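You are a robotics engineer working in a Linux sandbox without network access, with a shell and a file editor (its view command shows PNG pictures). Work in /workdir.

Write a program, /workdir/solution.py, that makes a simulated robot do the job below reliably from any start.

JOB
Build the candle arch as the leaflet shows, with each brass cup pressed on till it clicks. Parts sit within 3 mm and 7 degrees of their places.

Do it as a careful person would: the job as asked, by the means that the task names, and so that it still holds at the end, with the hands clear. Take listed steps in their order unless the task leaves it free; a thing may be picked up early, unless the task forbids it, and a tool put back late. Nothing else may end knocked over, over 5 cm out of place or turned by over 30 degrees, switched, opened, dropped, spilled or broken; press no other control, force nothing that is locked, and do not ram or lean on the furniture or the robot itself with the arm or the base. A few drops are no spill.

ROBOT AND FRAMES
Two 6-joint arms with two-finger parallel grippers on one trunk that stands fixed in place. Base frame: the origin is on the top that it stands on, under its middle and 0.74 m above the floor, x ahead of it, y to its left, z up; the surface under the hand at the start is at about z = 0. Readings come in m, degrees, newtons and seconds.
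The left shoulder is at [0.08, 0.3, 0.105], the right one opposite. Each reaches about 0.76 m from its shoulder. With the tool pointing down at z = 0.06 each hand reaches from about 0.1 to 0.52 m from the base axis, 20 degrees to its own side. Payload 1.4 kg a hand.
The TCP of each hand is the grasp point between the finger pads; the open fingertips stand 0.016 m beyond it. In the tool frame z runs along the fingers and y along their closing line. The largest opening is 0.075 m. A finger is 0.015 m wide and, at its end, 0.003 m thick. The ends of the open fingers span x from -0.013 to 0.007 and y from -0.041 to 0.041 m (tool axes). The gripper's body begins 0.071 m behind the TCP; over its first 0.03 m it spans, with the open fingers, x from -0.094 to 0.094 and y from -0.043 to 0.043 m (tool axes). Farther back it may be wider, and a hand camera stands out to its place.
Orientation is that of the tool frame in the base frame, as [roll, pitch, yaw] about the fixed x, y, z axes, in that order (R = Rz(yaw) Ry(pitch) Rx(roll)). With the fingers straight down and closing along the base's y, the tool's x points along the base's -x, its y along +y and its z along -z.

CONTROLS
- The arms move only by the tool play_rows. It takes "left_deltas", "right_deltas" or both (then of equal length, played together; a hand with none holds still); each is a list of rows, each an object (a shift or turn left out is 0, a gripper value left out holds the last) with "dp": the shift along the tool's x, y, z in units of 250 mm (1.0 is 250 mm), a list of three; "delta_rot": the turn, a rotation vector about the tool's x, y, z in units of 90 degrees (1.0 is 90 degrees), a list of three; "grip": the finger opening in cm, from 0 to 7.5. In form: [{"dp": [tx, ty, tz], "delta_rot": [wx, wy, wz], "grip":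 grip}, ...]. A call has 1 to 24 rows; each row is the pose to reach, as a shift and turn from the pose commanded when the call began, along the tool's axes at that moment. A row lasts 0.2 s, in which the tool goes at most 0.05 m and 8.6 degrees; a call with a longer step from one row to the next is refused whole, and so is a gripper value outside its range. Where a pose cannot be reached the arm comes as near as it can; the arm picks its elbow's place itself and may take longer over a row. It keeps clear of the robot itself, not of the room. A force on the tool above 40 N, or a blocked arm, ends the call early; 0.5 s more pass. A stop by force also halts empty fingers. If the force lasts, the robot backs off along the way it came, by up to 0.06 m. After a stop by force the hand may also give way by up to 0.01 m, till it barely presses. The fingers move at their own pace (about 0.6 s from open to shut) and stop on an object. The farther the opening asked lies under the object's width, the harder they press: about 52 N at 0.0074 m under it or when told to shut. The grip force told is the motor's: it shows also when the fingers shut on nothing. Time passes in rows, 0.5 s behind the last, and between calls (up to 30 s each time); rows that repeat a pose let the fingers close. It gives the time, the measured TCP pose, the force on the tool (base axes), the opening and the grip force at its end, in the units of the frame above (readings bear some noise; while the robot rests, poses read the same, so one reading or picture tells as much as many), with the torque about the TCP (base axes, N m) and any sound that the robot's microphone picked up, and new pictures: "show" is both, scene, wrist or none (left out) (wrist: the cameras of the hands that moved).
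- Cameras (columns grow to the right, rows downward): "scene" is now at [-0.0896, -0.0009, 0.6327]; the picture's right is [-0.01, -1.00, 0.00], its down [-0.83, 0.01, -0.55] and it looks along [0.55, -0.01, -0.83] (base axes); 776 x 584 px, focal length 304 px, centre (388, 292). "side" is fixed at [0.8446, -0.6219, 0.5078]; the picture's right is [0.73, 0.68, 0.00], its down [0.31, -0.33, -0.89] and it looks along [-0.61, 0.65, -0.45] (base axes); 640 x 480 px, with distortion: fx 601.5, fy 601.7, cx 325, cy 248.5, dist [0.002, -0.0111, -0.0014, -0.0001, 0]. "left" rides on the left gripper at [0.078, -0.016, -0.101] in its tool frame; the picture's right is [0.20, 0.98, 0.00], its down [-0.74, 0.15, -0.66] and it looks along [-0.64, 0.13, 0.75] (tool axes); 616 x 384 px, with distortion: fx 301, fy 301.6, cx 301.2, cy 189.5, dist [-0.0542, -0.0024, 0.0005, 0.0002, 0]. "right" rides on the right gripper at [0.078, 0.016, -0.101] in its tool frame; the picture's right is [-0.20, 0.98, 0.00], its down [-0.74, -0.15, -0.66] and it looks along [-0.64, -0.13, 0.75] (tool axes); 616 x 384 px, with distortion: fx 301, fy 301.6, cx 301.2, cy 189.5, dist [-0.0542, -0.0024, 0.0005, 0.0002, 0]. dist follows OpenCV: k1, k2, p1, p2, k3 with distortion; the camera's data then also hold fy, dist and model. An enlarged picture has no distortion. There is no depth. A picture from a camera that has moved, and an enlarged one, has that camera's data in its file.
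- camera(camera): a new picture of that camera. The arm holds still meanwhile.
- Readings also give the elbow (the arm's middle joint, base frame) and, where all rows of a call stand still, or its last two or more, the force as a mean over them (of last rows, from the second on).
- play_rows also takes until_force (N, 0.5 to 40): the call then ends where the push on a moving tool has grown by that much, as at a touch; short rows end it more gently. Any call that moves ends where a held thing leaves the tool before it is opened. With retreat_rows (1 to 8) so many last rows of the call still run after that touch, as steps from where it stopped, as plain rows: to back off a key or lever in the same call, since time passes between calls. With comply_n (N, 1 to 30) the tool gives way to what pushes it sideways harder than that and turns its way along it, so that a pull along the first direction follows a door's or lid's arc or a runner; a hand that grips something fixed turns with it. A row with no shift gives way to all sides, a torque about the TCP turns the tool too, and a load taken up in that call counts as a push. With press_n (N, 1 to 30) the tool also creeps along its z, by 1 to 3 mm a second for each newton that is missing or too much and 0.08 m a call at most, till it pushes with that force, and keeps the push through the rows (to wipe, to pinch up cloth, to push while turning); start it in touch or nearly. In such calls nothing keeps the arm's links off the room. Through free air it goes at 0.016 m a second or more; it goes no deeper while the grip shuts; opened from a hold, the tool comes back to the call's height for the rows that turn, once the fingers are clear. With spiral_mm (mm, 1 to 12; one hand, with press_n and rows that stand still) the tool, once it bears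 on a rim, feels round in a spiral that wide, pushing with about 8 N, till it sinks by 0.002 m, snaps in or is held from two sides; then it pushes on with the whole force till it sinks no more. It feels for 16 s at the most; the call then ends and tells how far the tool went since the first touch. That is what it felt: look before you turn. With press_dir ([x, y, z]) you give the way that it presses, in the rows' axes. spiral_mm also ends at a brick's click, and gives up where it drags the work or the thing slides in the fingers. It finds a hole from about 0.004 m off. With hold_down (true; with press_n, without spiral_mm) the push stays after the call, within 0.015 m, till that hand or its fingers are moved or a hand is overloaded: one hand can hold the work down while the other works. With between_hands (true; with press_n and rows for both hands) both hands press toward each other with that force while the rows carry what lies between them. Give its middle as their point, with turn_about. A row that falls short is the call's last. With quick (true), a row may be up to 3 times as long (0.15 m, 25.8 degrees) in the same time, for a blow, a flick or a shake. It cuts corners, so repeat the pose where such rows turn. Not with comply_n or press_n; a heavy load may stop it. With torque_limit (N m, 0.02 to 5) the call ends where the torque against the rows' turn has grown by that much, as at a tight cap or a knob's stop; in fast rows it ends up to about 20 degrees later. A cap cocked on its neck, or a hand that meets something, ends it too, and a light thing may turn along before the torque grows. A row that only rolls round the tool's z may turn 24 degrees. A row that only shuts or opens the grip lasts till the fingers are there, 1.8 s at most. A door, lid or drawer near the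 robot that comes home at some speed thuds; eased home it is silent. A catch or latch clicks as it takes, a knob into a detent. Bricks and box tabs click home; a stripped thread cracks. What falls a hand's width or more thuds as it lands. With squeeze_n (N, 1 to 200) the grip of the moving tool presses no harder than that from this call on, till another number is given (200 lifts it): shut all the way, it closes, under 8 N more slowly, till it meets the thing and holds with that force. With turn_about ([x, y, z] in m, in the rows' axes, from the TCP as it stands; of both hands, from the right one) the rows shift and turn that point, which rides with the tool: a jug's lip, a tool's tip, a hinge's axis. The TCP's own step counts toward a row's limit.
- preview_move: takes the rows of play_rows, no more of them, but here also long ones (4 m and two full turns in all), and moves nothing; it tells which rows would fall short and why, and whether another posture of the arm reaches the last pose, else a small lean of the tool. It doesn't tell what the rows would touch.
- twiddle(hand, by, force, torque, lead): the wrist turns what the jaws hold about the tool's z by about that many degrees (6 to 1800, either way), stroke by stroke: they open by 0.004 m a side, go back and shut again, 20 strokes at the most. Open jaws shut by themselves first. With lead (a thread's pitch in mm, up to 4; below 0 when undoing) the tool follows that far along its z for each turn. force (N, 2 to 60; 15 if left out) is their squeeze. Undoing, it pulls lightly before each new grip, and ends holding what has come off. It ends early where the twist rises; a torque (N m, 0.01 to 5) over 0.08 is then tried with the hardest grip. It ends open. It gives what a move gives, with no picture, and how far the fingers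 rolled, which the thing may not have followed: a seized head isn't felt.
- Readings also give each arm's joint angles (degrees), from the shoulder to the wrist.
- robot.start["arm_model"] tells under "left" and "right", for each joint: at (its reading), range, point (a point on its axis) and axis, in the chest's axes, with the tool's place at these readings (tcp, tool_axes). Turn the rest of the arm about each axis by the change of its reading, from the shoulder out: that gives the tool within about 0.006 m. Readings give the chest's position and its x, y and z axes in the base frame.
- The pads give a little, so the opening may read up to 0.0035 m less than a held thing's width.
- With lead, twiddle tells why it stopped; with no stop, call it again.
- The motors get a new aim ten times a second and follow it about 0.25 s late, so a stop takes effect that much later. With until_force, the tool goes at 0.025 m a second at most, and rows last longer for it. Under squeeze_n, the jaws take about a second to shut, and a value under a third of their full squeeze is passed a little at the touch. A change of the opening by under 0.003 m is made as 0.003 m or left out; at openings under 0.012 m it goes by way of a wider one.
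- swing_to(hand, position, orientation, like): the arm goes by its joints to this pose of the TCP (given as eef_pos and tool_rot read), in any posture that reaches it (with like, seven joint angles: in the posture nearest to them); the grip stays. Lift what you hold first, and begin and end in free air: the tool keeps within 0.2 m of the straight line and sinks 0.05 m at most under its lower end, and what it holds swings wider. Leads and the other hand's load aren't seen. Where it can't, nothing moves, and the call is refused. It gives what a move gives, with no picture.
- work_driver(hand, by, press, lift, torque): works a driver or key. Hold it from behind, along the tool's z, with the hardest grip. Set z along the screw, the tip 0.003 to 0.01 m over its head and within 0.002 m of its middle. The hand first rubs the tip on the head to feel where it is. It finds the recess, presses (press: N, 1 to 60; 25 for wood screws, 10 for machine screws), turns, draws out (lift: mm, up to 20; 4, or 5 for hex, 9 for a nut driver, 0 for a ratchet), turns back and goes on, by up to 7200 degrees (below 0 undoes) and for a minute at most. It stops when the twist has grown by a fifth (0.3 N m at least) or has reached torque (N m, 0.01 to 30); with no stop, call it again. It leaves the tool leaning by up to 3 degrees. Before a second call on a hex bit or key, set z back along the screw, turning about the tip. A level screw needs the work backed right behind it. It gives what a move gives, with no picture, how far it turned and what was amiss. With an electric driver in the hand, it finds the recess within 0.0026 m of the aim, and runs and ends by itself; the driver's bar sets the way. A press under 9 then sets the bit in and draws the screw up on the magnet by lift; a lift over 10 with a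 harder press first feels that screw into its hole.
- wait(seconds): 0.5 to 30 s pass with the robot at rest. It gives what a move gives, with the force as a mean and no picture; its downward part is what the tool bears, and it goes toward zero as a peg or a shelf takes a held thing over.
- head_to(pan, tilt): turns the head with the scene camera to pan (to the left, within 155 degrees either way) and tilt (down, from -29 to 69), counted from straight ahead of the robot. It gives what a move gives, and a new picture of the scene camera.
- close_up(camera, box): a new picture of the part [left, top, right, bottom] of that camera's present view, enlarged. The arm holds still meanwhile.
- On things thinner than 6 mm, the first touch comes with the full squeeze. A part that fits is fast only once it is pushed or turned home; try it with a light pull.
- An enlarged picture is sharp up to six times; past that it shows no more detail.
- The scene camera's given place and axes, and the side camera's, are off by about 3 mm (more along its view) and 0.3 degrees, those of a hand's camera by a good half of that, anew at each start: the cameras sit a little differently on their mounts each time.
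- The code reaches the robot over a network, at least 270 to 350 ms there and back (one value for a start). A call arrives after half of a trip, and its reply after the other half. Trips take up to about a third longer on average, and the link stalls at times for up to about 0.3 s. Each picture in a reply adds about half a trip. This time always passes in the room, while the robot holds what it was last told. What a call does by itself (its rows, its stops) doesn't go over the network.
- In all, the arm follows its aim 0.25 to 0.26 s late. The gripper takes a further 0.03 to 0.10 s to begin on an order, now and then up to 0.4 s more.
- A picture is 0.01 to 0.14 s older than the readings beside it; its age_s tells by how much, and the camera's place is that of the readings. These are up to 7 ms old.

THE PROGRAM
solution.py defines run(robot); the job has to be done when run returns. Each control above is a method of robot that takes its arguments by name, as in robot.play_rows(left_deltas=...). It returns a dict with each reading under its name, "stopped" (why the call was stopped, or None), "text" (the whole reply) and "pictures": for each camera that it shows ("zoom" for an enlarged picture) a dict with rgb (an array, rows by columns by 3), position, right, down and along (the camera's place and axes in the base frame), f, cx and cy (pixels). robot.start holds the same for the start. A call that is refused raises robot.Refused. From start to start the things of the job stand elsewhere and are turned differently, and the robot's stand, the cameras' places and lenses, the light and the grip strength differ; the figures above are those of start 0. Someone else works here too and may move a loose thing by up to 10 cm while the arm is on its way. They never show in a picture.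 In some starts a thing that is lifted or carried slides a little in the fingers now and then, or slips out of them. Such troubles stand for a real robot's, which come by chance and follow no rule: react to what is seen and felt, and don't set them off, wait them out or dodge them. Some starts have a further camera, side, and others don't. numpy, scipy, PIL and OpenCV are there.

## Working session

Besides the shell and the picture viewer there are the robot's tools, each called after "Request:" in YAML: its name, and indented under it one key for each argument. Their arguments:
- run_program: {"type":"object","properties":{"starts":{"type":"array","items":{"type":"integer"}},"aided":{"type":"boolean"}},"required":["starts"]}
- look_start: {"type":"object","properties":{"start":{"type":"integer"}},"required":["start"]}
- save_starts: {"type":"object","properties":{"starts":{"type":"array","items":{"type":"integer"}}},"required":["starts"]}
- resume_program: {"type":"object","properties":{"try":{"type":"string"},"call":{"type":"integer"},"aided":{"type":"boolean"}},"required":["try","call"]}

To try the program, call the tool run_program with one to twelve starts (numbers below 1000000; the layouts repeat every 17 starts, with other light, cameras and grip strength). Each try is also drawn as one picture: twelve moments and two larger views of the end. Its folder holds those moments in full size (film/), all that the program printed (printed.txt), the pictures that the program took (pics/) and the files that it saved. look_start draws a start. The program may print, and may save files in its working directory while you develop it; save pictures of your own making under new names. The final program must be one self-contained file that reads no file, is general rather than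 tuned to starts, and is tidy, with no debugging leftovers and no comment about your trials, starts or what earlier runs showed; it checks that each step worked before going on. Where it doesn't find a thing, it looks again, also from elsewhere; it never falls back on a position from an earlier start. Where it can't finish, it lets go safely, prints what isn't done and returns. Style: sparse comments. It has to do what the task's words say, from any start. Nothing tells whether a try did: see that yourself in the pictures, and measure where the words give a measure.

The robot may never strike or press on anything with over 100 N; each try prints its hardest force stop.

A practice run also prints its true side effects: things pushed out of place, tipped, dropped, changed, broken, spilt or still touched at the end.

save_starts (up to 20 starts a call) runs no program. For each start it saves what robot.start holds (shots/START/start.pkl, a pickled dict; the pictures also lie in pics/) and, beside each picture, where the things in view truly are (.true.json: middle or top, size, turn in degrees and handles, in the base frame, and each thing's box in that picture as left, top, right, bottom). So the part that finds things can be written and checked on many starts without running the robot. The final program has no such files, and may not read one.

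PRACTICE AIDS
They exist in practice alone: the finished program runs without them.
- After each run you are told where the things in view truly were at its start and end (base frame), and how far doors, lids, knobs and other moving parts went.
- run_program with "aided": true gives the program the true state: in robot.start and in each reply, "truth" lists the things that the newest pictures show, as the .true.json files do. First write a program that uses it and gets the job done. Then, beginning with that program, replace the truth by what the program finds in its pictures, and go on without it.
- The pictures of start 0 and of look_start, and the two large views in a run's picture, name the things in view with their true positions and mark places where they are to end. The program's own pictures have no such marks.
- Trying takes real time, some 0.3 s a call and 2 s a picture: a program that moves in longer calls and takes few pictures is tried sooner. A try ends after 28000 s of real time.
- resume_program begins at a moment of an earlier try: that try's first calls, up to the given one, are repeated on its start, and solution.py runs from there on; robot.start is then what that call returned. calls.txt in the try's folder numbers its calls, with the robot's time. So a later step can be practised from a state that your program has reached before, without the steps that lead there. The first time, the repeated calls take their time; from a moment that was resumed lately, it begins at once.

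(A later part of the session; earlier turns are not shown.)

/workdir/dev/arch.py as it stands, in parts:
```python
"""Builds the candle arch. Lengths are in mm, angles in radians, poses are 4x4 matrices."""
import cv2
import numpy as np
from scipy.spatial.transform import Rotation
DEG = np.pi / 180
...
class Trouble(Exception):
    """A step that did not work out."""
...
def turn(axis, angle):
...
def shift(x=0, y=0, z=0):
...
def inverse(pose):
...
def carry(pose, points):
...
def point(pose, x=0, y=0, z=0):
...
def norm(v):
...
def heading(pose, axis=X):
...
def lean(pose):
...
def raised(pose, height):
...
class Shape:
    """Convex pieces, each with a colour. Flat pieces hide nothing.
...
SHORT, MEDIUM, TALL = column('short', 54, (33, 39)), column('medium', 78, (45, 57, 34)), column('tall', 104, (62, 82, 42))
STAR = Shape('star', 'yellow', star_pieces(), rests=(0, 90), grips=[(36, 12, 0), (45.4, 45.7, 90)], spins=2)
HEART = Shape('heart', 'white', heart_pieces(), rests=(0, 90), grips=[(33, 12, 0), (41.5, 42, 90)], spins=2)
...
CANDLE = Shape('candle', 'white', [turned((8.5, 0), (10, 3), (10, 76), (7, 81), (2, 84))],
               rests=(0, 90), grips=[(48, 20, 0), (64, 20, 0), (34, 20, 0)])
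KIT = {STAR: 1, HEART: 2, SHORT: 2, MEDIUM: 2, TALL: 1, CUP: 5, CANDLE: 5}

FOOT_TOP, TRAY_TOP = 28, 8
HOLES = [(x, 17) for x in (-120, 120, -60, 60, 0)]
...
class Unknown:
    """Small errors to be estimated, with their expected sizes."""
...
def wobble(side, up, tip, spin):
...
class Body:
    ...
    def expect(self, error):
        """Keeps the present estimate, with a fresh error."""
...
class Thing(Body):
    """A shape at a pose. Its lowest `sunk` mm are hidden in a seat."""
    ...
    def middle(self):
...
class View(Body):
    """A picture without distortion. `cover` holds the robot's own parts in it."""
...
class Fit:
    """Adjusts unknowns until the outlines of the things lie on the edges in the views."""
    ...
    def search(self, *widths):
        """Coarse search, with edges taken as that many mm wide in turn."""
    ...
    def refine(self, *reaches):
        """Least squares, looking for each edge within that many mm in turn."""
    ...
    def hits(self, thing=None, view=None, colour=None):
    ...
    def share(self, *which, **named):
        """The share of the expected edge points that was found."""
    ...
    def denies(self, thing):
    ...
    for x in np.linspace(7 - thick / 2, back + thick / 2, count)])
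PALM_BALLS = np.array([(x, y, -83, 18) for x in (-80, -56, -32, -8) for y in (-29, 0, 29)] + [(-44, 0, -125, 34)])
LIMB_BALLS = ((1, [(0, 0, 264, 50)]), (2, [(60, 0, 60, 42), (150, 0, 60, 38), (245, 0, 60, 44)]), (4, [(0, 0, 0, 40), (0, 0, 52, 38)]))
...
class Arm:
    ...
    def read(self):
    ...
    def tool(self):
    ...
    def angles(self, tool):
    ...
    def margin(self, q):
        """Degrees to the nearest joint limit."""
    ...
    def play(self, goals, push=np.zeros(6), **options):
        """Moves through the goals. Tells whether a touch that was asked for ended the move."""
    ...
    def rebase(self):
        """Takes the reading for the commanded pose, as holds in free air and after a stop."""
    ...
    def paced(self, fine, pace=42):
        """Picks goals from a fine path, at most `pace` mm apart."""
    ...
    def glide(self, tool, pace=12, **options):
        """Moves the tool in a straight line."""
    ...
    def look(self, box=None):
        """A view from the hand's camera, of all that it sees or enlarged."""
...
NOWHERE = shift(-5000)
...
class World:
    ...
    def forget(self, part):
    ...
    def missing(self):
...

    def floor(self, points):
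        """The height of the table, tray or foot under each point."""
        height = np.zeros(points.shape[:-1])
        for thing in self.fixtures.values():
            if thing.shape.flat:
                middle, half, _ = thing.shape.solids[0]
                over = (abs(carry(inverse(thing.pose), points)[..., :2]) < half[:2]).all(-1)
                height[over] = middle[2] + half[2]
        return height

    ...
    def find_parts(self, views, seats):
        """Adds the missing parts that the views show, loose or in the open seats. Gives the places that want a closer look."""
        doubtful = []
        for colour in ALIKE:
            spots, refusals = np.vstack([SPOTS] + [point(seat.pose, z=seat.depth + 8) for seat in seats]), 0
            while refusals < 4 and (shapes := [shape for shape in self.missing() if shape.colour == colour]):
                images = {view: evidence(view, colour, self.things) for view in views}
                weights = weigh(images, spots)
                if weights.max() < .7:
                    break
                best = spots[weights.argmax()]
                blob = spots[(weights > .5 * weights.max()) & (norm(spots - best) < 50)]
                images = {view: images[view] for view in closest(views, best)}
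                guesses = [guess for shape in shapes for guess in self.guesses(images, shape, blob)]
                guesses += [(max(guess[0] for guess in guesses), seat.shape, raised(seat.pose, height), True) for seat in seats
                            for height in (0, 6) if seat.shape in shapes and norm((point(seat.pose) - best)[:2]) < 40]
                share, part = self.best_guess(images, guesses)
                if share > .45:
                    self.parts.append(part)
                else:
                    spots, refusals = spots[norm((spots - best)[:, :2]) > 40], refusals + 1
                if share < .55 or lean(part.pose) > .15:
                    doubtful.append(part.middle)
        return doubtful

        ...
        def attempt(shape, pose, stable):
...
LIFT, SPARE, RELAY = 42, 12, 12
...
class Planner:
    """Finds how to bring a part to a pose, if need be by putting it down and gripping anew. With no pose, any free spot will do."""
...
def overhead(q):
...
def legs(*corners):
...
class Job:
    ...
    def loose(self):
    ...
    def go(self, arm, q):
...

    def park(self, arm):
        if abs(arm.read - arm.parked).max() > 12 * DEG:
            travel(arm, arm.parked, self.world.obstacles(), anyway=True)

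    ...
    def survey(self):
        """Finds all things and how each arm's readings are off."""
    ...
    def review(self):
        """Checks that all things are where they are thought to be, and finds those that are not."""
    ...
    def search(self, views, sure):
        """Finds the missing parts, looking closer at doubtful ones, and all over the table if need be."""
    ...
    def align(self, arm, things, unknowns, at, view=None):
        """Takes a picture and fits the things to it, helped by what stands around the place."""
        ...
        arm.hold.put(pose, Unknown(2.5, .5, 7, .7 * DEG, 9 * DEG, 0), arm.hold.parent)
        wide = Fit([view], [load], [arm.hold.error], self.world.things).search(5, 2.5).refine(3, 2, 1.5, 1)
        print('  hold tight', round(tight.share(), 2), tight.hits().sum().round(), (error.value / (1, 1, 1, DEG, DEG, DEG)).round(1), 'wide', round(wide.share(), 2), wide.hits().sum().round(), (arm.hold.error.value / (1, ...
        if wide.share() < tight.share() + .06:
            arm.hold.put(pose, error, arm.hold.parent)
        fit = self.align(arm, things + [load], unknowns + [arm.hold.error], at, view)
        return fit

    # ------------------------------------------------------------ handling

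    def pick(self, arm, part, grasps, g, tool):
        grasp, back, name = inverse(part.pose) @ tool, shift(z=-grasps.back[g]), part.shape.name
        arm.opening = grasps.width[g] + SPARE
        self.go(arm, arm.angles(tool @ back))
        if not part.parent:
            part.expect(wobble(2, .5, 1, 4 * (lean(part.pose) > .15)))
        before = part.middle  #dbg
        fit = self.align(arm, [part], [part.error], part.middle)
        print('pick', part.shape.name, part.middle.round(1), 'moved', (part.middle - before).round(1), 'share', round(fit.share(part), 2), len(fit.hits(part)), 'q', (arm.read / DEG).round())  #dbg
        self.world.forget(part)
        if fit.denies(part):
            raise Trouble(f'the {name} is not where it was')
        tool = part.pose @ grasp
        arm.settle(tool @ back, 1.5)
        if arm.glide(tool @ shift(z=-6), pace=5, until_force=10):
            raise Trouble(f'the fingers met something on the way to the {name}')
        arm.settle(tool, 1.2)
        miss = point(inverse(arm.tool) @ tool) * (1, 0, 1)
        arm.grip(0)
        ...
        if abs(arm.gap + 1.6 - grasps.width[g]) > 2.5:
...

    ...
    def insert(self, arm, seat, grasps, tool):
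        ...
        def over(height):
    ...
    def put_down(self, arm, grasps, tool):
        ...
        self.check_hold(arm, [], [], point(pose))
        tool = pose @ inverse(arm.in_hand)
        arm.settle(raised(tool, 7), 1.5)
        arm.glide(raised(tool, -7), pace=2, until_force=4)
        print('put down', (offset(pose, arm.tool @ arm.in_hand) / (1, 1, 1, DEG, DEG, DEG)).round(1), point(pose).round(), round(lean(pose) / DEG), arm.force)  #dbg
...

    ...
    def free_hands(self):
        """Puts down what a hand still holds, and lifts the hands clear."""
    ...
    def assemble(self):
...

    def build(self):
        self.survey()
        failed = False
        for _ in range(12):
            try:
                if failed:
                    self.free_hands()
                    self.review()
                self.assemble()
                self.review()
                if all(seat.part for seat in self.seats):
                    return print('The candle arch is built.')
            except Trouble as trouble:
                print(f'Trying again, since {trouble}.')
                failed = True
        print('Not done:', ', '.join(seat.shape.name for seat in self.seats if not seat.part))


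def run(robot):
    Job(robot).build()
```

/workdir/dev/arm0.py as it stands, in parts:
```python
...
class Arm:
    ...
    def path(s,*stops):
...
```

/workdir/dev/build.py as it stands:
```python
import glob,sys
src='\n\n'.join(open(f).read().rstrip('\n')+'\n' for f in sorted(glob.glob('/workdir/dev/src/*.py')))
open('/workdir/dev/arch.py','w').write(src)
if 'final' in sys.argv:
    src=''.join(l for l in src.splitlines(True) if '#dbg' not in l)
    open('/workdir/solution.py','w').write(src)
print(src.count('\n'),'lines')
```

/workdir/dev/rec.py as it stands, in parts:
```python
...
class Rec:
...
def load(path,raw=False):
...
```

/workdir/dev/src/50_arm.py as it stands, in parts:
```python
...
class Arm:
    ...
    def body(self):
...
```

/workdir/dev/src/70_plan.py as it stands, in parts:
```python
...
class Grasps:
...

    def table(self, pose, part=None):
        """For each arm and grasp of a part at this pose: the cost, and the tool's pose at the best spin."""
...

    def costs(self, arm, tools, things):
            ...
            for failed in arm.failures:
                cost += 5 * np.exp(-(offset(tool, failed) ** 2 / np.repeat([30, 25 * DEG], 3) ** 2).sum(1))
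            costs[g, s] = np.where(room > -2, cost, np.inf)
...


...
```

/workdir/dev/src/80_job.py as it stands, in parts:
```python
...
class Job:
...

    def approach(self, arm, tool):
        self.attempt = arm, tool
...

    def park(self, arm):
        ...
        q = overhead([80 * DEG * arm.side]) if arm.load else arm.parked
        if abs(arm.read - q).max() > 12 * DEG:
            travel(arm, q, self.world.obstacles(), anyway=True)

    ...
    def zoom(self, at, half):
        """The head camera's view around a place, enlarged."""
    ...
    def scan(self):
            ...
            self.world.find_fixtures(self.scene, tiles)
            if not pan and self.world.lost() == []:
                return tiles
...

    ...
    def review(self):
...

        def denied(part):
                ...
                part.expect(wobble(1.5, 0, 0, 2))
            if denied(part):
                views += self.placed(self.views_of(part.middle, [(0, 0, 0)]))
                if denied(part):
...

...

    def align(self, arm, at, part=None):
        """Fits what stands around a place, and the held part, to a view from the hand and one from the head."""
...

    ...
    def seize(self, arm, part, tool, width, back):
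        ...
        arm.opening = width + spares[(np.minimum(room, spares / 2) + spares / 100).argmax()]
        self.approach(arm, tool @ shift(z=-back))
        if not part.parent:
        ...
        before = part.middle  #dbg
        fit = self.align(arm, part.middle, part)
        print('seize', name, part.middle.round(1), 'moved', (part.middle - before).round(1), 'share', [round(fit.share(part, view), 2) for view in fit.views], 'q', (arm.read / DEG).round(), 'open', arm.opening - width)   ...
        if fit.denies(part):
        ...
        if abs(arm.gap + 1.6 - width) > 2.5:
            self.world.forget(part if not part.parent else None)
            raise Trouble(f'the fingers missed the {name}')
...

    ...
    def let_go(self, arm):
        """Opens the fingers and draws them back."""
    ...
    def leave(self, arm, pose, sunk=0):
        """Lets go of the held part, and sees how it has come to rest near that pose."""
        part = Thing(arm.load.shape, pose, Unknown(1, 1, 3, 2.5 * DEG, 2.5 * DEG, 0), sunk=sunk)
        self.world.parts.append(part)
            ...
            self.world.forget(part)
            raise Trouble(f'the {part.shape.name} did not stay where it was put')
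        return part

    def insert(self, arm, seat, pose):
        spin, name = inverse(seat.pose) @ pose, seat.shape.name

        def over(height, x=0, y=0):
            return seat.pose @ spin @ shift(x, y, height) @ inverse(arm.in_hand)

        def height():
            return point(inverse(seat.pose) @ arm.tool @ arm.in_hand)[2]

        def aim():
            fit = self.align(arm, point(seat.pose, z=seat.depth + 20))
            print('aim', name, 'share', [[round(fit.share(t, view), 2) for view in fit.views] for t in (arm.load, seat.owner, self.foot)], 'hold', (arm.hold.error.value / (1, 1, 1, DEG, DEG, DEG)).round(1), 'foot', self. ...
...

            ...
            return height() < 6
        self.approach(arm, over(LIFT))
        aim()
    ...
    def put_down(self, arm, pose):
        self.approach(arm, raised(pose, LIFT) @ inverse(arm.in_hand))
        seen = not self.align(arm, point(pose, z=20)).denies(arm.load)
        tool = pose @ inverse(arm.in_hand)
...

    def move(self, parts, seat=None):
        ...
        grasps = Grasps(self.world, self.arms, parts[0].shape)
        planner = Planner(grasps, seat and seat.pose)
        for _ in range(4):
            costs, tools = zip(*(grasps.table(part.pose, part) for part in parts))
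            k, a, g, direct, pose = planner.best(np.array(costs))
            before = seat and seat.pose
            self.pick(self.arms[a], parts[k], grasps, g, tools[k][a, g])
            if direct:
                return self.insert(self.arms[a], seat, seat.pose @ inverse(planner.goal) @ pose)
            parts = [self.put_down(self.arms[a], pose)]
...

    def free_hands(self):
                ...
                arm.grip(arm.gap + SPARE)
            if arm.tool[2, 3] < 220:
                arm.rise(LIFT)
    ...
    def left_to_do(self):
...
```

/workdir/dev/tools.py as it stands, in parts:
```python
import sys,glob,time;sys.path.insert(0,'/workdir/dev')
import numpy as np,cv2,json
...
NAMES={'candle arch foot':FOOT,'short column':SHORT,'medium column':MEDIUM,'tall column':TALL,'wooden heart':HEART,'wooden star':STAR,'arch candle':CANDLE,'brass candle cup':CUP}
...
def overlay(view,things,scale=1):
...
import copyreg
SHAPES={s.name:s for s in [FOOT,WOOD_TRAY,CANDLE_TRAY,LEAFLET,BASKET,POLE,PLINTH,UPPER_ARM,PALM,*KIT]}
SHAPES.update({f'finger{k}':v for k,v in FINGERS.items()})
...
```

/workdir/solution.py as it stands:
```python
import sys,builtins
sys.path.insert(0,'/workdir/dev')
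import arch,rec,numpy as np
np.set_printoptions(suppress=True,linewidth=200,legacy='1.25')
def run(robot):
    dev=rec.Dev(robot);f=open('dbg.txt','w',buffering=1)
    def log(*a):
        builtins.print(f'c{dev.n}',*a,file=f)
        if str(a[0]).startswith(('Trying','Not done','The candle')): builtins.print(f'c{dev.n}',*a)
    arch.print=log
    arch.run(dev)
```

```bash
cd /workdir; cat > dev/ed.py <<'E'
def sub(f,a,b):
    import glob
    p=glob.glob(f'/workdir/dev/src/{f}*')[0];s=open(p).read();assert s.count(a)==1,(f,s.count(a),a);open(p,'w').write(s.replace(a,b))
def between(f,a,b,new):
    import glob
    p=glob.glob(f'/workdir/dev/src/{f}*')[0];s=open(p).read();assert s.count(a)==1,(f,s.count(a),a);i=s.index(a);j=s.index(b,i+1) if b else len(s);open(p,'w').write(s[:i]+new+s[j:])
E
python3 - <<'E'
import sys;sys.path.insert(0,'/workdir/dev')
from ed import *
sub('20',"FOOT_TOP, TRAY_TOP = 28, 8","FOOT_TOP, TRAY_TOP, SAUCER_TOP = 28, 8, 10.5")
sub('20',"STAR = Shape(","COLUMNS = SHORT, MEDIUM, TALL\nSTAR = Shape(")
sub('50',"PALM_BALLS = ","FINGER_ENDS = (7, 0, 15.5), (-5, 0, 15.5)\nPALM_BALLS = ")
sub('60',"""    def floor(self, points):""","""    def surplus(self, part):
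        return not part.parent and sum(other.shape is part.shape for other in self.parts) > KIT[part.shape]

    def wanted(self, colour):
        \"\"\"The shapes to look for in a colour. Columns are alike, so any length is tried while one is missing.\"\"\"
        if colour == 'red':
            return COLUMNS if sum(part.shape in COLUMNS for part in self.parts) < len(HOLES) else ()
        return [shape for shape in self.missing() if shape.colour == colour]

    def lost(self):
        return [thing for thing in self.fixtures.values() if thing.shape.flat and thing.base is NOWHERE]

    def floor(self, points):""")
sub('60',"(shapes := [shape for shape in self.missing() if shape.colour == colour])","(shapes := self.wanted(colour))")
sub('70',"""    def table(self, pose, part=None):""","""    def only(self, tool, width, back):
        self.tool, self.width, self.back, self.cost = tool[None], np.array([width]), np.array([back]), np.zeros(1)

    def table(self, pose, part=None):""")
sub('70',"np.repeat([30, 25 * DEG], 3)","np.repeat([20, 20 * DEG], 3)")
between('80',"    def approach(self, arm, tool):","    def park(",'''    def approach(self, arm, tool, near):
        """Takes the arm near a pose for its tool. If the step fails, that pose will be shunned."""
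        self.attempt, q = (arm, tool), arm.angles(near)
        if arm.margin(q) < -1 or not self.go(arm, q):
            raise Trouble(f'the {arm.hand} arm finds no free way')

''')
sub('80',"self.world.lost() == []","not self.world.lost()")
sub('80',"""            if denied(part):
                views +=""","""            if part.parent in world.lost():
                world.forget(part)
            elif denied(part):
                views +=""")
between('80',"    def align(self, arm, at, part=None):","    # ------------------------------------------------------------ handling",'''    def align(self, arm, at, part=None, errors=()):
        """Fits a part and what stands around a place to a view from the hand and one from the head.

        The part is sought with the first of the errors; with the second only if that fits clearly better.
        """
        world, views = self.world, [arm.look(), self.zoom(at, 72)]
        things = [thing for thing in world.things if thing is not part and thing.shape.colour != 'other'
                  and norm(thing.middle - at) < 100 + thing.shape.size]
        for thing in things:
            if not thing.parent:
                thing.expect(wobble(1.5, 0, 0, .4))
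        unknowns = [arm.posture.error, views[1].error] + [unknown for thing in things for unknown in thing.unknowns]
        Fit(views, things, unknowns, world.things + [part] * bool(part)).refine(4, 2.5)
        if part:
            body, (near, far) = arm.hold if part is arm.load else part, errors
            body.expect(near)
            close = Fit(views, [part], [near], world.things).refine(4, 2.5, 1.5, 1).share()
            body.error = far
            wide = Fit(views, [part], [far], world.things).search(5, 2.5).refine(3, 2, 1.5, 1).share()  #dbg
            print('  near', round(close, 2), (near.value / (1, 1, 1, DEG, DEG, DEG)).round(1), 'far', round(wide, 2), (far.value / (1, 1, 1, DEG, DEG, DEG)).round(1))  #dbg
            if wide < close + .05:
                body.error = near
            things, unknowns = things + [part], unknowns + [body.error]
        fit = Fit(views, things, unknowns, world.things).refine(1.5, 1, .7)
        if hasattr(self.robot, 'snap'): self.robot.snap(self, arm, fit, part)  #dbg
        return fit

    def check_hold(self, arm, at):
        """Sees how the held part sits in the fingers, also after it has slid."""
        spin = .8 * DEG * (len(arm.load.shape.spins) == 2)
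        return self.align(arm, at, arm.load, (Unknown(2, .6, 2.5, .8 * DEG, 3 * DEG, spin), Unknown(3.5, .6, 7, .8 * DEG, 10 * DEG, spin)))

''')
sub('80',"""refine(3, 2, 1.5, 1).share()  #dbg""","""refine(3, 2, 1.5, 1).share()""")
between('80',"        self.approach(arm, tool @ shift(z=-back))","        tool = part.pose @ grasp",'''        self.approach(arm, tool, tool @ shift(z=-back))
        before = part.middle  #dbg
        if part in self.loose():
            spin = len(part.shape.spins) == 2 or lean(part.pose) > .15
            fit = self.align(arm, part.middle, part, (wobble(1.5, .5, 1, 3 * spin), wobble(6, 1, 3, 12 * spin)))
        else:
            fit = self.align(arm, part.middle)
        print('seize', name, part.middle.round(1), 'moved', (part.middle - before).round(1), 'share', [round(fit.share(part, view), 2) for view in fit.views], 'q', (arm.read / DEG).round(), 'open', arm.opening - width)  #dbg
        if fit.denies(part):
            self.world.forget(part)
            raise Trouble(f'the {name} is not where it was')
''')
sub('80',"self.world.forget(part if not part.parent else None)","self.world.forget(part)")
sub('80',"part = Thing(arm.load.shape, pose, Unknown(1, 1, 3, 2.5 * DEG, 2.5 * DEG, 0), sunk=sunk)","part = Thing(arm.load.shape, pose, sunk=sunk)")
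sub('80',"""        fit = self.align(arm, part.middle, part)
        print('  left'""","""        spin = len(part.shape.spins) == 2 or lean(pose) > .15
        fit = self.align(arm, part.middle, part, (wobble(1, 1.5, 2, 2 * spin), wobble(3, 4, 6, 8 * spin)))
        print('  left'""")
sub('80',"""did not stay where it was put')
        return part
""","""did not stay where it was put')
        if part.shape in COLUMNS and sunk:
            def support(shape):
                column = Thing(shape, part.pose, sunk=sunk)
                others = [thing for thing in self.world.things if thing is not part]
                return (Fit(fit.views, [column], [], others).refine(1).hits() - .3).sum() + 8 * (shape is part.shape)
            print('  lengths', [round(support(shape)) for shape in COLUMNS])  #dbg
            part.shape = max(COLUMNS, key=support)
        return part
""")
sub('80',"""    def insert(self, arm, seat, pose):
        spin, name = inverse(seat.pose) @ pose, seat.shape.name
""","""    def insert(self, arm, seat, spin):
        name = seat.shape.name
""")
sub('80',"fit = self.align(arm, point(seat.pose, z=seat.depth + 20))","fit = self.check_hold(arm, point(seat.pose, z=seat.depth + 20))")
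sub('80',"self.approach(arm, over(LIFT))","self.approach(arm, over(0), over(LIFT))")
sub('80',"""        self.approach(arm, raised(pose, LIFT) @ inverse(arm.in_hand))
        seen = not self.align(arm, point(pose, z=20)).denies(arm.load)""","""        tool = pose @ inverse(arm.in_hand)
        self.approach(arm, tool, raised(tool, LIFT))
        seen = not self.check_hold(arm, point(pose, z=20)).denies(arm.load)""")
sub('80',"""        planner = Planner(grasps, seat and seat.pose)
""","""        goal = seat and seat.pose
        planner = Planner(grasps, goal)
""")
sub('80',"            before = seat and seat.pose\n","")
sub('80',"seat.pose @ inverse(planner.goal) @ pose)","inverse(goal) @ pose)")
between('80',"    def build(self):",None,'''    def build(self):
        """Works on, with a fresh look after each trouble, until the arch is seen complete or nothing gets any further."""
        least, setbacks = len(self.seats), 0
        while setbacks < 8:
            try:
                self.free_hands()
                self.review() if self.calibrated else self.survey()
                if all(seat.part and not seat.wants_press for seat in self.seats):
                    return
                self.assemble()
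            except Trouble as trouble:
                print(f'Trying again, since {trouble}.')
                if self.attempt:
                    self.attempt[0].failures.append(self.attempt[1])
            left, self.attempt = len(self.left_to_do()), None
            least, setbacks = min(least, left), 0 if left < least else setbacks + 1

    def finish(self):
        """Leaves both hands empty and out of the way."""
        with suppress(Trouble):
            self.free_hands()
        for arm in self.arms:
            if arm.load:
                with suppress(Trouble):
                    arm.rebase()
                    arm.glide(raised(arm.tool, -carry(arm.tool @ arm.in_hand, arm.load.shape.points)[:, 2].min()), 5, until_force=6)
            with suppress(Trouble):
                if arm.load:
                    self.let_go(arm)
                self.park(arm)


def run(robot):
    job = Job(robot)
    job.build()
    job.finish()
    print('Not done: ' + ', '.join(job.left_to_do()) if job.left_to_do() else 'The candle arch is built.')
''')
sub('10','import cv2\n','from contextlib import suppress\n\nimport cv2\n')
sub('80',"""        if abs(arm.read - q).max() > 12 * DEG:
""","""        if not self.scene:
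            arm.play(arm.paced(legs(arm.goal, overhead(arm.goal), q, q)))
        elif abs(arm.read - q).max() > 12 * DEG:
""")
sub('80',"            if arm.tool[2, 3] < 220:","            if self.scene and arm.tool[2, 3] < 220 and abs(arm.read[0]) < 120 * DEG:")
E
cat > dev/rec2.py <<'E'
# dev robot: records calls, dumps the job's state before each align, draws overlays, compares with the truth
import pickle,os,cv2,numpy as np,builtins
from rec import Rec
import tools as T,arch as A
from arch import *
A.View.__getstate__=lambda s:{k:v for k,v in s.__dict__.items() if k not in('rgb','light','maps')}
class Dev(Rec):
    k=0;truth=[]
    def __reduce__(s): return (int,())
    def __getattr__(s,n):
        if n.startswith('__'): raise AttributeError
        f=Rec.__getattr__(s,n)
        def call(**kw):
            r=f(**kw)
            if r.get('truth'): s.truth=(r['truth']+s.truth)[:len(r['truth'])+(len(s.last) if n=='close_up' and s.was=='camera' else 0)];s.last=r['truth']
            s.was=n
            return r
        return call
    def dump(s,tag,*x):
        os.makedirs('st',exist_ok=True)
        for a in x[0].arms: a.reading={k:v for k,v in a.reading.items() if k!='pictures'}
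        pickle.dump(x,open(f'st/{s.n:04d}_{tag}.pkl','wb'))
    def snap(s,job,arm,fit,part):
        a,b=T.overlay(fit.views[0],fit.scene,1.5),T.overlay(fit.views[1],fit.scene,1)
        cv2.imwrite(f'fit_c{s.n}.jpg',np.hstack([a,b[:576]]),[cv2.IMWRITE_JPEG_QUALITY,88])
        A.print(f'    [fit c{s.n}]',compare(job,arm,part,s.truth))
def compare(job,arm,part,truth):
    F=[t for t in truth if 'foot' in t['name']]
    if part is None or not F: return ''
    H=44 if part.shape is CANDLE else part.shape.height/2;c=point(part.pose,z=H)+np.array(F[0]['centre'])*1000-point(job.foot.pose,z=14)
    C=[t for t in truth if T.NAMES[t['name']] is part.shape and norm(np.array(t['centre'])*1000-c)<25]
    if not C: return ''
    t=min(C,key=lambda t:norm(np.array(t['centre'])*1000-c))
    return f"true-est {((np.array(t['centre'])*1000-c)@turn(Z,heading(arm.tool,Y)-np.pi/2)[:3,:3]).round(1)} tilt {t['tilt']} est {round(lean(part.pose)/DEG)}"
def start(robot):
    np.set_printoptions(suppress=True,linewidth=200,legacy='1.25')
    dev=Dev(robot);f=open('dbg.txt','w',buffering=1)
    def log(*a):
        builtins.print(f'c{dev.n}',*a,file=f)
        if str(a[0]).startswith(('Trying','Not done','The candle')): builtins.print(f'c{dev.n}',*a)
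    A.print=log
    for name in('align','review','survey'):
        def wrap(g,name=name):
            def h(s,*a):
                dev.dump(name,s,*a);return g(s,*a)
            return h
        setattr(A.Job,name,wrap(getattr(A.Job,name)))
    return dev
E
cat > dev/wrapper.py <<'E'
import sys
sys.path.insert(0,'/workdir/dev')
import arch,rec2
def run(robot):
    arch.run(rec2.start(robot))
E
cp dev/wrapper.py solution.py; python3 dev/build.py; python3 -m pyflakes dev/arch.py 2>&1 | head
```

```text
1675 lines
python3.13: No module named pyflakes
```

Request:
run_program:
  starts: [120,132]
  aided: true

```text
start 120: the program crashed; ended at 145 s after 49 calls; force stops 0; side effects: none; picture: runs/019_start120/film.png
truly, at the start (base frame, m): candle arch foot middle [0.324, -0.069, 0.014], turned -93.0 degrees; short column middle [0.356, 0.226, 0.035], turned 132.0 degrees; medium column middle [0.419, 0.128, 0.039], turned -140.0 degrees; tall column middle [0.335, 0.283, 0.06], turned -90.0 degrees; medium column middle [0.421, 0.371, 0.047], turned 133.0 degrees; short column middle [0.363, 0.326, 0.035], turned -6.0 degrees; wooden heart middle [0.267, 0.363, 0.034], turned -90.0 degrees; wooden star middle [0.267, 0.283, 0.039], turned -90.0 degrees; wooden heart middle [0.267, 0.203, 0.034], turned -90.0 degrees; arch candle middle [0.41, -0.289, 0.052], turned -90.0 degrees; arch candle middle [0.41, -0.337, 0.052], turned -90.0 degrees; arch candle middle [0.41, -0.385, 0.052], turned -90.0 degrees; arch candle middle [0.41, -0.433, 0.052], turned -90.0 degrees; arch candle middle [0.41, -0.481, 0.052], turned -90.0 degrees; brass candle cup middle [0.255, -0.267, 0.022], turned -113.0 degrees; brass candle cup middle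 [0.195, -0.34, 0.014], turned -128.0 degrees
truly, at the end (base frame, m): candle arch foot middle [0.324, -0.069, 0.014], turned -93.0 degrees; short column middle [0.356, 0.226, 0.035], turned 132.0 degrees; medium column middle [0.419, 0.128, 0.039], turned -140.0 degrees; tall column middle [0.335, 0.283, 0.06], turned -90.0 degrees; medium column middle [0.421, 0.371, 0.047], turned 133.0 degrees; short column middle [0.363, 0.326, 0.035], turned -6.0 degrees; wooden heart middle [0.267, 0.363, 0.034], turned -90.0 degrees; wooden star middle [0.267, 0.283, 0.039], turned -90.0 degrees; wooden heart middle [0.267, 0.203, 0.034], turned -90.0 degrees; arch candle middle [0.41, -0.289, 0.052], turned -90.0 degrees; arch candle middle [0.41, -0.337, 0.052], turned -90.0 degrees; arch candle middle [0.41, -0.385, 0.052], turned -90.0 degrees; arch candle middle [0.41, -0.433, 0.052], turned -90.0 degrees; arch candle middle [0.41, -0.481, 0.052], turned -90.0 degrees; brass candle cup middle [0.255, -0.267, 0.022], turned -113.0 degrees; brass candle cup middle [0.195, -0.34, 0.014], turned -128.0 degrees
Traceback (most recent call last):
  File "solution.py", line 5, in run
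    arch.run(rec2.start(robot))
    ~~~~~~~~^^^^^^^^^^^^^^^^^^^
  File "/workdir/dev/arch.py", line 1673, in run
    job.build()
    ~~~~~~~~~^^
  File "/workdir/dev/arch.py", line 1648, in build
    self.assemble()
    ~~~~~~~~~~~~~^^
  File "/workdir/dev/arch.py", line 1631, in assemble
    self.move(parts, seat)
    ~~~~~~~~~^^^^^^^^^^^^^
  File "/workdir/dev/arch.py", line 1593, in move
    self.pick(self.arms[a], parts[k], grasps, g, tools[k][a, g])
    ~~~~~~~~~^^^^^^^^^^^^^^^^^^^^^^^^^^^^^^^^^^^^^^^^^^^^^^^^^^^
  File "/workdir/dev/arch.py", line 1459, in pick
    x, _, z = self.seize(arm, part, tool, grasps.width[g], grasps.back[g])
              ~~~~~~~~~~^^^^^^^^^^^^^^^^^^^^^^^^^^^^^^^^^^^^^^^^^^^^^^^^^^
  File "/workdir/dev/arch.py", line 1438, in seize
    fit = self.align(arm, part.middle, part, (wobble(1.5, .5, 1, 3 * spin), wobble(6, 1, 3, 12 * spin)))
  File "/workdir/dev/rec2.py", line 45, in h
    dev.dump(name,s,*a);return g(s,*a)
    ~~~~~~~~^^^^^^^^^^^
  File "/workdir/dev/rec2.py", line 22, in dump
    pickle.dump(x,open(f'st/{s.n:04d}_{tag}.pkl','wb'))
    ~~~~~~~~~~~^^^^^^^^^^^^^^^^^^^^^^^^^^^^^^^^^^^^^^^^
  File "/workdir/dev/tools.py", line 27, in <lambda>
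    copyreg.pickle(Shape,lambda s:(get_shape,([k for k,v in SHAPES.items() if v is s][0],)))
                                              ~~~~~~~~~~~~~~~~~~~~~~~~~~~~~~~~~~~~~~~^^^
IndexError: list index out of range

start 132: the program crashed; ended at 156 s after 53 calls; force stops 0; side effects: none; picture: runs/019_start132/film.png
truly, at the start (base frame, m): candle arch foot middle [0.348, -0.025, 0.014], turned -103.0 degrees; short column middle [0.39, 0.302, 0.035], turned -128.0 degrees; medium column middle [0.49, 0.444, 0.011], turned -14.0 degrees; tall column middle [0.332, 0.3, 0.06], turned -92.0 degrees; medium column middle [0.32, 0.46, 0.011], turned 177.0 degrees; short column middle [0.296, 0.164, 0.027], turned 6.0 degrees; wooden heart middle [0.267, 0.382, 0.034], turned -92.0 degrees; wooden star middle [0.264, 0.302, 0.039], turned -92.0 degrees; wooden heart middle [0.26, 0.223, 0.034], turned -92.0 degrees; arch candle middle [0.405, -0.231, 0.052], turned -87.0 degrees; arch candle middle [0.408, -0.279, 0.052], turned -87.0 degrees; arch candle middle [0.41, -0.327, 0.052], turned -87.0 degrees; arch candle middle [0.412, -0.375, 0.052], turned -87.0 degrees; arch candle middle [0.415, -0.423, 0.052], turned -87.0 degrees; brass candle cup middle [0.236, -0.23, 0.022], turned 68.0 degrees; brass candle cup middle [0.156, -0.318, 0.014], turned -33.0 degrees
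truly, at the end (base frame, m): candle arch foot middle [0.348, -0.025, 0.014], turned -103.0 degrees; short column middle [0.39, 0.302, 0.035], turned -128.0 degrees; medium column middle [0.49, 0.444, 0.011], turned -14.0 degrees; tall column middle [0.332, 0.3, 0.06], turned -92.0 degrees; medium column middle [0.32, 0.46, 0.011], turned 177.0 degrees; short column middle [0.296, 0.164, 0.027], turned 6.0 degrees; wooden heart middle [0.267, 0.382, 0.034], turned -92.0 degrees; wooden star middle [0.264, 0.302, 0.039], turned -92.0 degrees; wooden heart middle [0.26, 0.223, 0.034], turned -92.0 degrees; arch candle middle [0.405, -0.231, 0.052], turned -87.0 degrees; arch candle middle [0.408, -0.279, 0.052], turned -87.0 degrees; arch candle middle [0.41, -0.327, 0.052], turned -87.0 degrees; arch candle middle [0.412, -0.375, 0.052], turned -87.0 degrees; arch candle middle [0.415, -0.423, 0.052], turned -87.0 degrees; brass candle cup middle [0.236, -0.23, 0.022], turned 68.0 degrees; brass candle cup middle [0.156, -0.318, 0.014], turned -33.0 degrees
Traceback (most recent call last):
  File "solution.py", line 5, in run
    arch.run(rec2.start(robot))
    ~~~~~~~~^^^^^^^^^^^^^^^^^^^
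  File "/workdir/dev/arch.py", line 1673, in run
    job.build()
    ~~~~~~~~~^^
  File "/workdir/dev/arch.py", line 1648, in build
    self.assemble()
    ~~~~~~~~~~~~~^^
  File "/workdir/dev/arch.py", line 1631, in assemble
    self.move(parts, seat)
    ~~~~~~~~~^^^^^^^^^^^^^
  File "/workdir/dev/arch.py", line 1593, in move
    self.pick(self.arms[a], parts[k], grasps, g, tools[k][a, g])
    ~~~~~~~~~^^^^^^^^^^^^^^^^^^^^^^^^^^^^^^^^^^^^^^^^^^^^^^^^^^^
  File "/workdir/dev/arch.py", line 1459, in pick
    x, _, z = self.seize(arm, part, tool, grasps.width[g], grasps.back[g])
              ~~~~~~~~~~^^^^^^^^^^^^^^^^^^^^^^^^^^^^^^^^^^^^^^^^^^^^^^^^^^
  File "/workdir/dev/arch.py", line 1438, in seize
    fit = self.align(arm, part.middle, part, (wobble(1.5, .5, 1, 3 * spin), wobble(6, 1, 3, 12 * spin)))
  File "/workdir/dev/rec2.py", line 45, in h
    dev.dump(name,s,*a);return g(s,*a)
    ~~~~~~~~^^^^^^^^^^^
  File "/workdir/dev/rec2.py", line 22, in dump
    pickle.dump(x,open(f'st/{s.n:04d}_{tag}.pkl','wb'))
    ~~~~~~~~~~~^^^^^^^^^^^^^^^^^^^^^^^^^^^^^^^^^^^^^^^^
  File "/workdir/dev/tools.py", line 27, in <lambda>
    copyreg.pickle(Shape,lambda s:(get_shape,([k for k,v in SHAPES.items() if v is s][0],)))
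                                              ~~~~~~~~~~~~~~~~~~~~~~~~~~~~~~~~~~~~~~~^^^
IndexError: list index out of range
```

```bash
cd /workdir; sed -i 's/UPPER_ARM,PALM,\*KIT\]/UPPER_ARM,PALM,FOREARM,WRIST,CAMERA,*KIT]/' dev/tools.py; cat > dev/wrapper.py <<'E'
import sys,traceback
sys.path.insert(0,'/workdir/dev')
import arch,rec2
def run(robot):
    dev=rec2.start(robot)
    try: arch.run(dev)
    except Exception:
        t=traceback.format_exc();open('crash.txt','w').write(t);print('CRASH',dev.n,*[l for l in t.splitlines() if '^^' not in l][-3:],sep='\n')
E
cp dev/wrapper.py solution.py; cat runs/019_start120/dbg.txt | grep -v '  fit' | cut -c1-200
```

```text
c7 fixture foot [0.   1.63 0.47]
c7 fixture wood tray [0.   2.3  0.89 0.34 0.38]
c7 fixture candle tray [0.   1.82 0.6 ]
c7 fixture leaflet 1.49
c7 fixture basket 1.22
c21 calibrate left 7 [1.4 1.6 1.9 1.3 1.2 0.4 1.4] [-0.1  1.   0.1  0.8  0.1  2.6] [ 1.7  2.8 -0.6]
c37 calibrate right 7 [1.  1.4 3.6 1.2 1.4 1.4 1.4] [-0.1  0.3  0.1 -1.8  0.4  5.3] [-11.8  -0.4  -0.4]
c37 stock [0.73 0.67 0.85 0.82 0.81 0.83 0.78 0.82 0.81]
c37    BEST cup [ 250.4 -264.5   21.8] 1 [(0.68, 146.7, 1), (0.61, 104.5, 3), (0.42, 37.4, 32), (0.32, 10.0, 49)] 5
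c37    BEST cup [ 321.6 -276.7   22. ] 0 [(0.66, 86.2, 0), (0.5, 44.5, 180), (0.44, 16.4, 31), (0.36, 12.5, 112)] 6
c37    BEST cup [ 190.3 -337.6   13.9] 1 [(0.67, 165.5, 1), (0.65, 135.5, 1), (0.6, 112.4, 9), (0.39, 38.9, 180)] 6
c37    BEST cup [ 318.8 -453.6   22.3] 2 [(0.72, 175.2, 2), (0.62, 64.2, 12), (0.58, 51.1, 179), (0.34, 13.4, 48)] 6
c37    BEST cup [ 218.3 -472.3   16.6] 43 [(0.61, 92.5, 43), (0.58, 83.4, 43), (0.52, 66.9, 39), (0.48, 51.3, 54)] 21
c37    BEST short column [352.4 228.6  34.8] 0 [(0.91, 224.4, 0), (0.9, 188.3, 0), (0.4, 60.1, 143), (0.38, 48.8, 34)] 4
c37    BEST medium column [415.3 130.5  38.8] 0 [(0.76, 165.5, 0), (0.76, 138.7, 0), (0.2, -2.6, 65), (0.21, -4.9, 48)] 8
c37    BEST short column [359.8 328.8  34.9] 0 [(0.89, 159.1, 0), (0.87, 133.3, 1), (0.37, 36.5, 44), (0.4, 35.1, 145)] 8
c37    BEST medium column [418.1 373.8  46.9] 180 [(0.53, 56.2, 180), (0.53, 55.3, 179), (0.52, 55.1, 179), (0.52, 54.6, 179)] 32
c37 search: missing [] looks at [[218.0, -472.0, 17.0], [418.0, 374.0, 47.0]]
c47    BEST cup [ 219.  -471.5   16.4] 48 [(0.64, 134.4, 48), (0.64, 110.8, 46), (0.41, 42.8, 113), (0.36, 19.4, 72)] 4
c47    BEST medium column [417.9 373.8  47. ] 0 [(0.91, 203.8, 0), (0.9, 172.9, 0), (0.23, -0.7, 147), (0.23, -1.5, 34)] 4
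c47 search: missing [] looks at []
c47 plan star left 50 cost 1.7 direct
```

Request:
run_program:
  starts: [120,132]
  aided: true

```text
start 120: the program ran to its end; ended at 1018 s after 579 calls; force stops 0; side effects: none; picture: runs/020_start120/film.png
truly, at the start (base frame, m): candle arch foot middle [0.324, -0.069, 0.014], turned -93.0 degrees; short column middle [0.356, 0.226, 0.035], turned 132.0 degrees; medium column middle [0.419, 0.128, 0.039], turned -140.0 degrees; tall column middle [0.335, 0.283, 0.06], turned -90.0 degrees; medium column middle [0.421, 0.371, 0.047], turned 133.0 degrees; short column middle [0.363, 0.326, 0.035], turned -6.0 degrees; wooden heart middle [0.267, 0.363, 0.034], turned -90.0 degrees; wooden star middle [0.267, 0.283, 0.039], turned -90.0 degrees; wooden heart middle [0.267, 0.203, 0.034], turned -90.0 degrees; arch candle middle [0.41, -0.289, 0.052], turned -90.0 degrees; arch candle middle [0.41, -0.337, 0.052], turned -90.0 degrees; arch candle middle [0.41, -0.385, 0.052], turned -90.0 degrees; arch candle middle [0.41, -0.433, 0.052], turned -90.0 degrees; arch candle middle [0.41, -0.481, 0.052], turned -90.0 degrees; brass candle cup middle [0.255, -0.267, 0.022], turned -113.0 degrees; brass candle cup middle [0.195, -0.34, 0.014], turned -128.0 degrees
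truly, at the end (base frame, m): candle arch foot middle [0.324, -0.069, 0.014], turned -93.0 degrees; short column middle [0.346, 0.05, 0.039], turned 113.0 degrees; medium column middle [0.338, -0.129, 0.051], turned -178.0 degrees; tall column middle [0.341, -0.069, 0.064], turned -144.0 degrees; medium column middle [0.344, -0.01, 0.051], turned 71.0 degrees; short column middle [0.336, -0.19, 0.039], turned -10.0 degrees; wooden heart middle [0.293, -0.158, 0.04], turned 87.0 degrees; wooden star middle [0.297, -0.068, 0.045], turned -93.0 degrees; wooden heart middle [0.301, 0.022, 0.04], turned -93.0 degrees; arch candle middle [0.346, 0.05, 0.113], turned -43.0 degrees; arch candle middle [0.336, -0.19, 0.113], turned -62.0 degrees; arch candle middle [0.344, -0.01, 0.138], turned -22.0 degrees; arch candle middle [0.338, -0.13, 0.138], turned -42.0 degrees; arch candle middle [0.341, -0.069, 0.163], turned -23.0 degrees; brass candle cup middle [0.344, -0.01, 0.097], turned -47.0 degrees; brass candle cup middle [0.338, -0.129, 0.097], turned -174.0 degrees
c579 The candle arch is built.

start 132: the program ran to its end; ended at 1219 s after 681 calls; force stops 9, the hardest at 64 N; side effects: none; picture: runs/020_start132/film.png
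truly, at the start (base frame, m): candle arch foot middle [0.348, -0.025, 0.014], turned -103.0 degrees; short column middle [0.39, 0.302, 0.035], turned -128.0 degrees; medium column middle [0.49, 0.444, 0.011], turned -14.0 degrees; tall column middle [0.332, 0.3, 0.06], turned -92.0 degrees; medium column middle [0.32, 0.46, 0.011], turned 177.0 degrees; short column middle [0.296, 0.164, 0.027], turned 6.0 degrees; wooden heart middle [0.267, 0.382, 0.034], turned -92.0 degrees; wooden star middle [0.264, 0.302, 0.039], turned -92.0 degrees; wooden heart middle [0.26, 0.223, 0.034], turned -92.0 degrees; arch candle middle [0.405, -0.231, 0.052], turned -87.0 degrees; arch candle middle [0.408, -0.279, 0.052], turned -87.0 degrees; arch candle middle [0.41, -0.327, 0.052], turned -87.0 degrees; arch candle middle [0.412, -0.375, 0.052], turned -87.0 degrees; arch candle middle [0.415, -0.423, 0.052], turned -87.0 degrees; brass candle cup middle [0.236, -0.23, 0.022], turned 68.0 degrees; brass candle cup middle [0.156, -0.318, 0.014], turned -33.0 degrees
truly, at the end (base frame, m): candle arch foot middle [0.351, 0.021, 0.014], turned -101.0 degrees; short column middle [0.202, -0.14, 0.027], turned -46.0 degrees; medium column middle [0.357, -0.041, 0.051], turned -179.0 degrees; tall column middle [0.447, 0.02, 0.011], turned 8.0 degrees; medium column middle [0.379, 0.077, 0.051], turned -38.0 degrees; short column middle [0.39, 0.135, 0.039], turned 7.0 degrees; wooden heart middle [0.341, 0.114, 0.04], turned -101.0 degrees; wooden star middle [0.324, 0.026, 0.045], turned -101.0 degrees; wooden heart middle [0.308, -0.063, 0.04], turned -101.0 degrees; arch candle middle [0.405, -0.231, 0.052], turned -87.0 degrees; arch candle middle [0.408, -0.279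, 0.052], turned -87.0 degrees; arch candle middle [0.41, -0.327, 0.052], turned -87.0 degrees; arch candle middle [0.412, -0.375, 0.052], turned -87.0 degrees; arch candle middle [0.415, -0.423, 0.052], turned -87.0 degrees; brass candle cup middle [0.379, 0.077, 0.097], turned 21.0 degrees; brass candle cup middle [0.156, -0.318, 0.014], turned -33.0 degrees
c102 Trying again, since the star does not go in.
c393 Trying again, since the cup is not where it was.
c473 Trying again, since the fingers missed the cup.
c547 Trying again, since the cup does not sit right.
c577 Trying again, since the right arm was stopped: stopped in row 3 (right hand): the force on the tool passed its limit at 57 N (the readings are from after the stop); the commanded pose is now the measured one.
c590 Trying again, since the right arm was stopped: stopped in row 4 (right hand): the force on the tool passed its limit at 59 N (the readings are from after the stop); the commanded pose is now the measured one.
c602 Trying again, since the right arm was stopped: stopped in row 3 (right hand): the force on the tool passed its limit at 64 N (the readings are from after the stop); the commanded pose is now the measured one.
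c614 Trying again, since the right arm was stopped: stopped in row 4 (right hand): the force on the tool passed its limit at 48 N (the readings are from after the stop); the commanded pose is now the measured one.
c627 Trying again, since the right arm was stopped: stopped in row 4 (right hand): the force on the tool passed its limit at 58 N (the readings are from after the stop); the commanded pose is now the measured one.
c640 Trying again, since the right arm was stopped: stopped in row 3 (right hand): the force on the tool passed its limit at 48 N (the readings are from after the stop); the commanded pose is now the measured one.
c651 Trying again, since the right arm was stopped: stopped in row 2 (right hand): the force on the tool passed its limit at 56 N (the readings are from after the stop); the commanded pose is now the measured one.
c663 Trying again, since the right arm was stopped: stopped in row 3 (right hand): the force on the tool passed its limit at 62 N (the readings are from after the stop); the commanded pose is now the measured one.
c681 Not done: placing a tall column, placing a cup, placing a cup, placing a candle, placing a candle, placing a candle, placing a candle, placing a candle
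```

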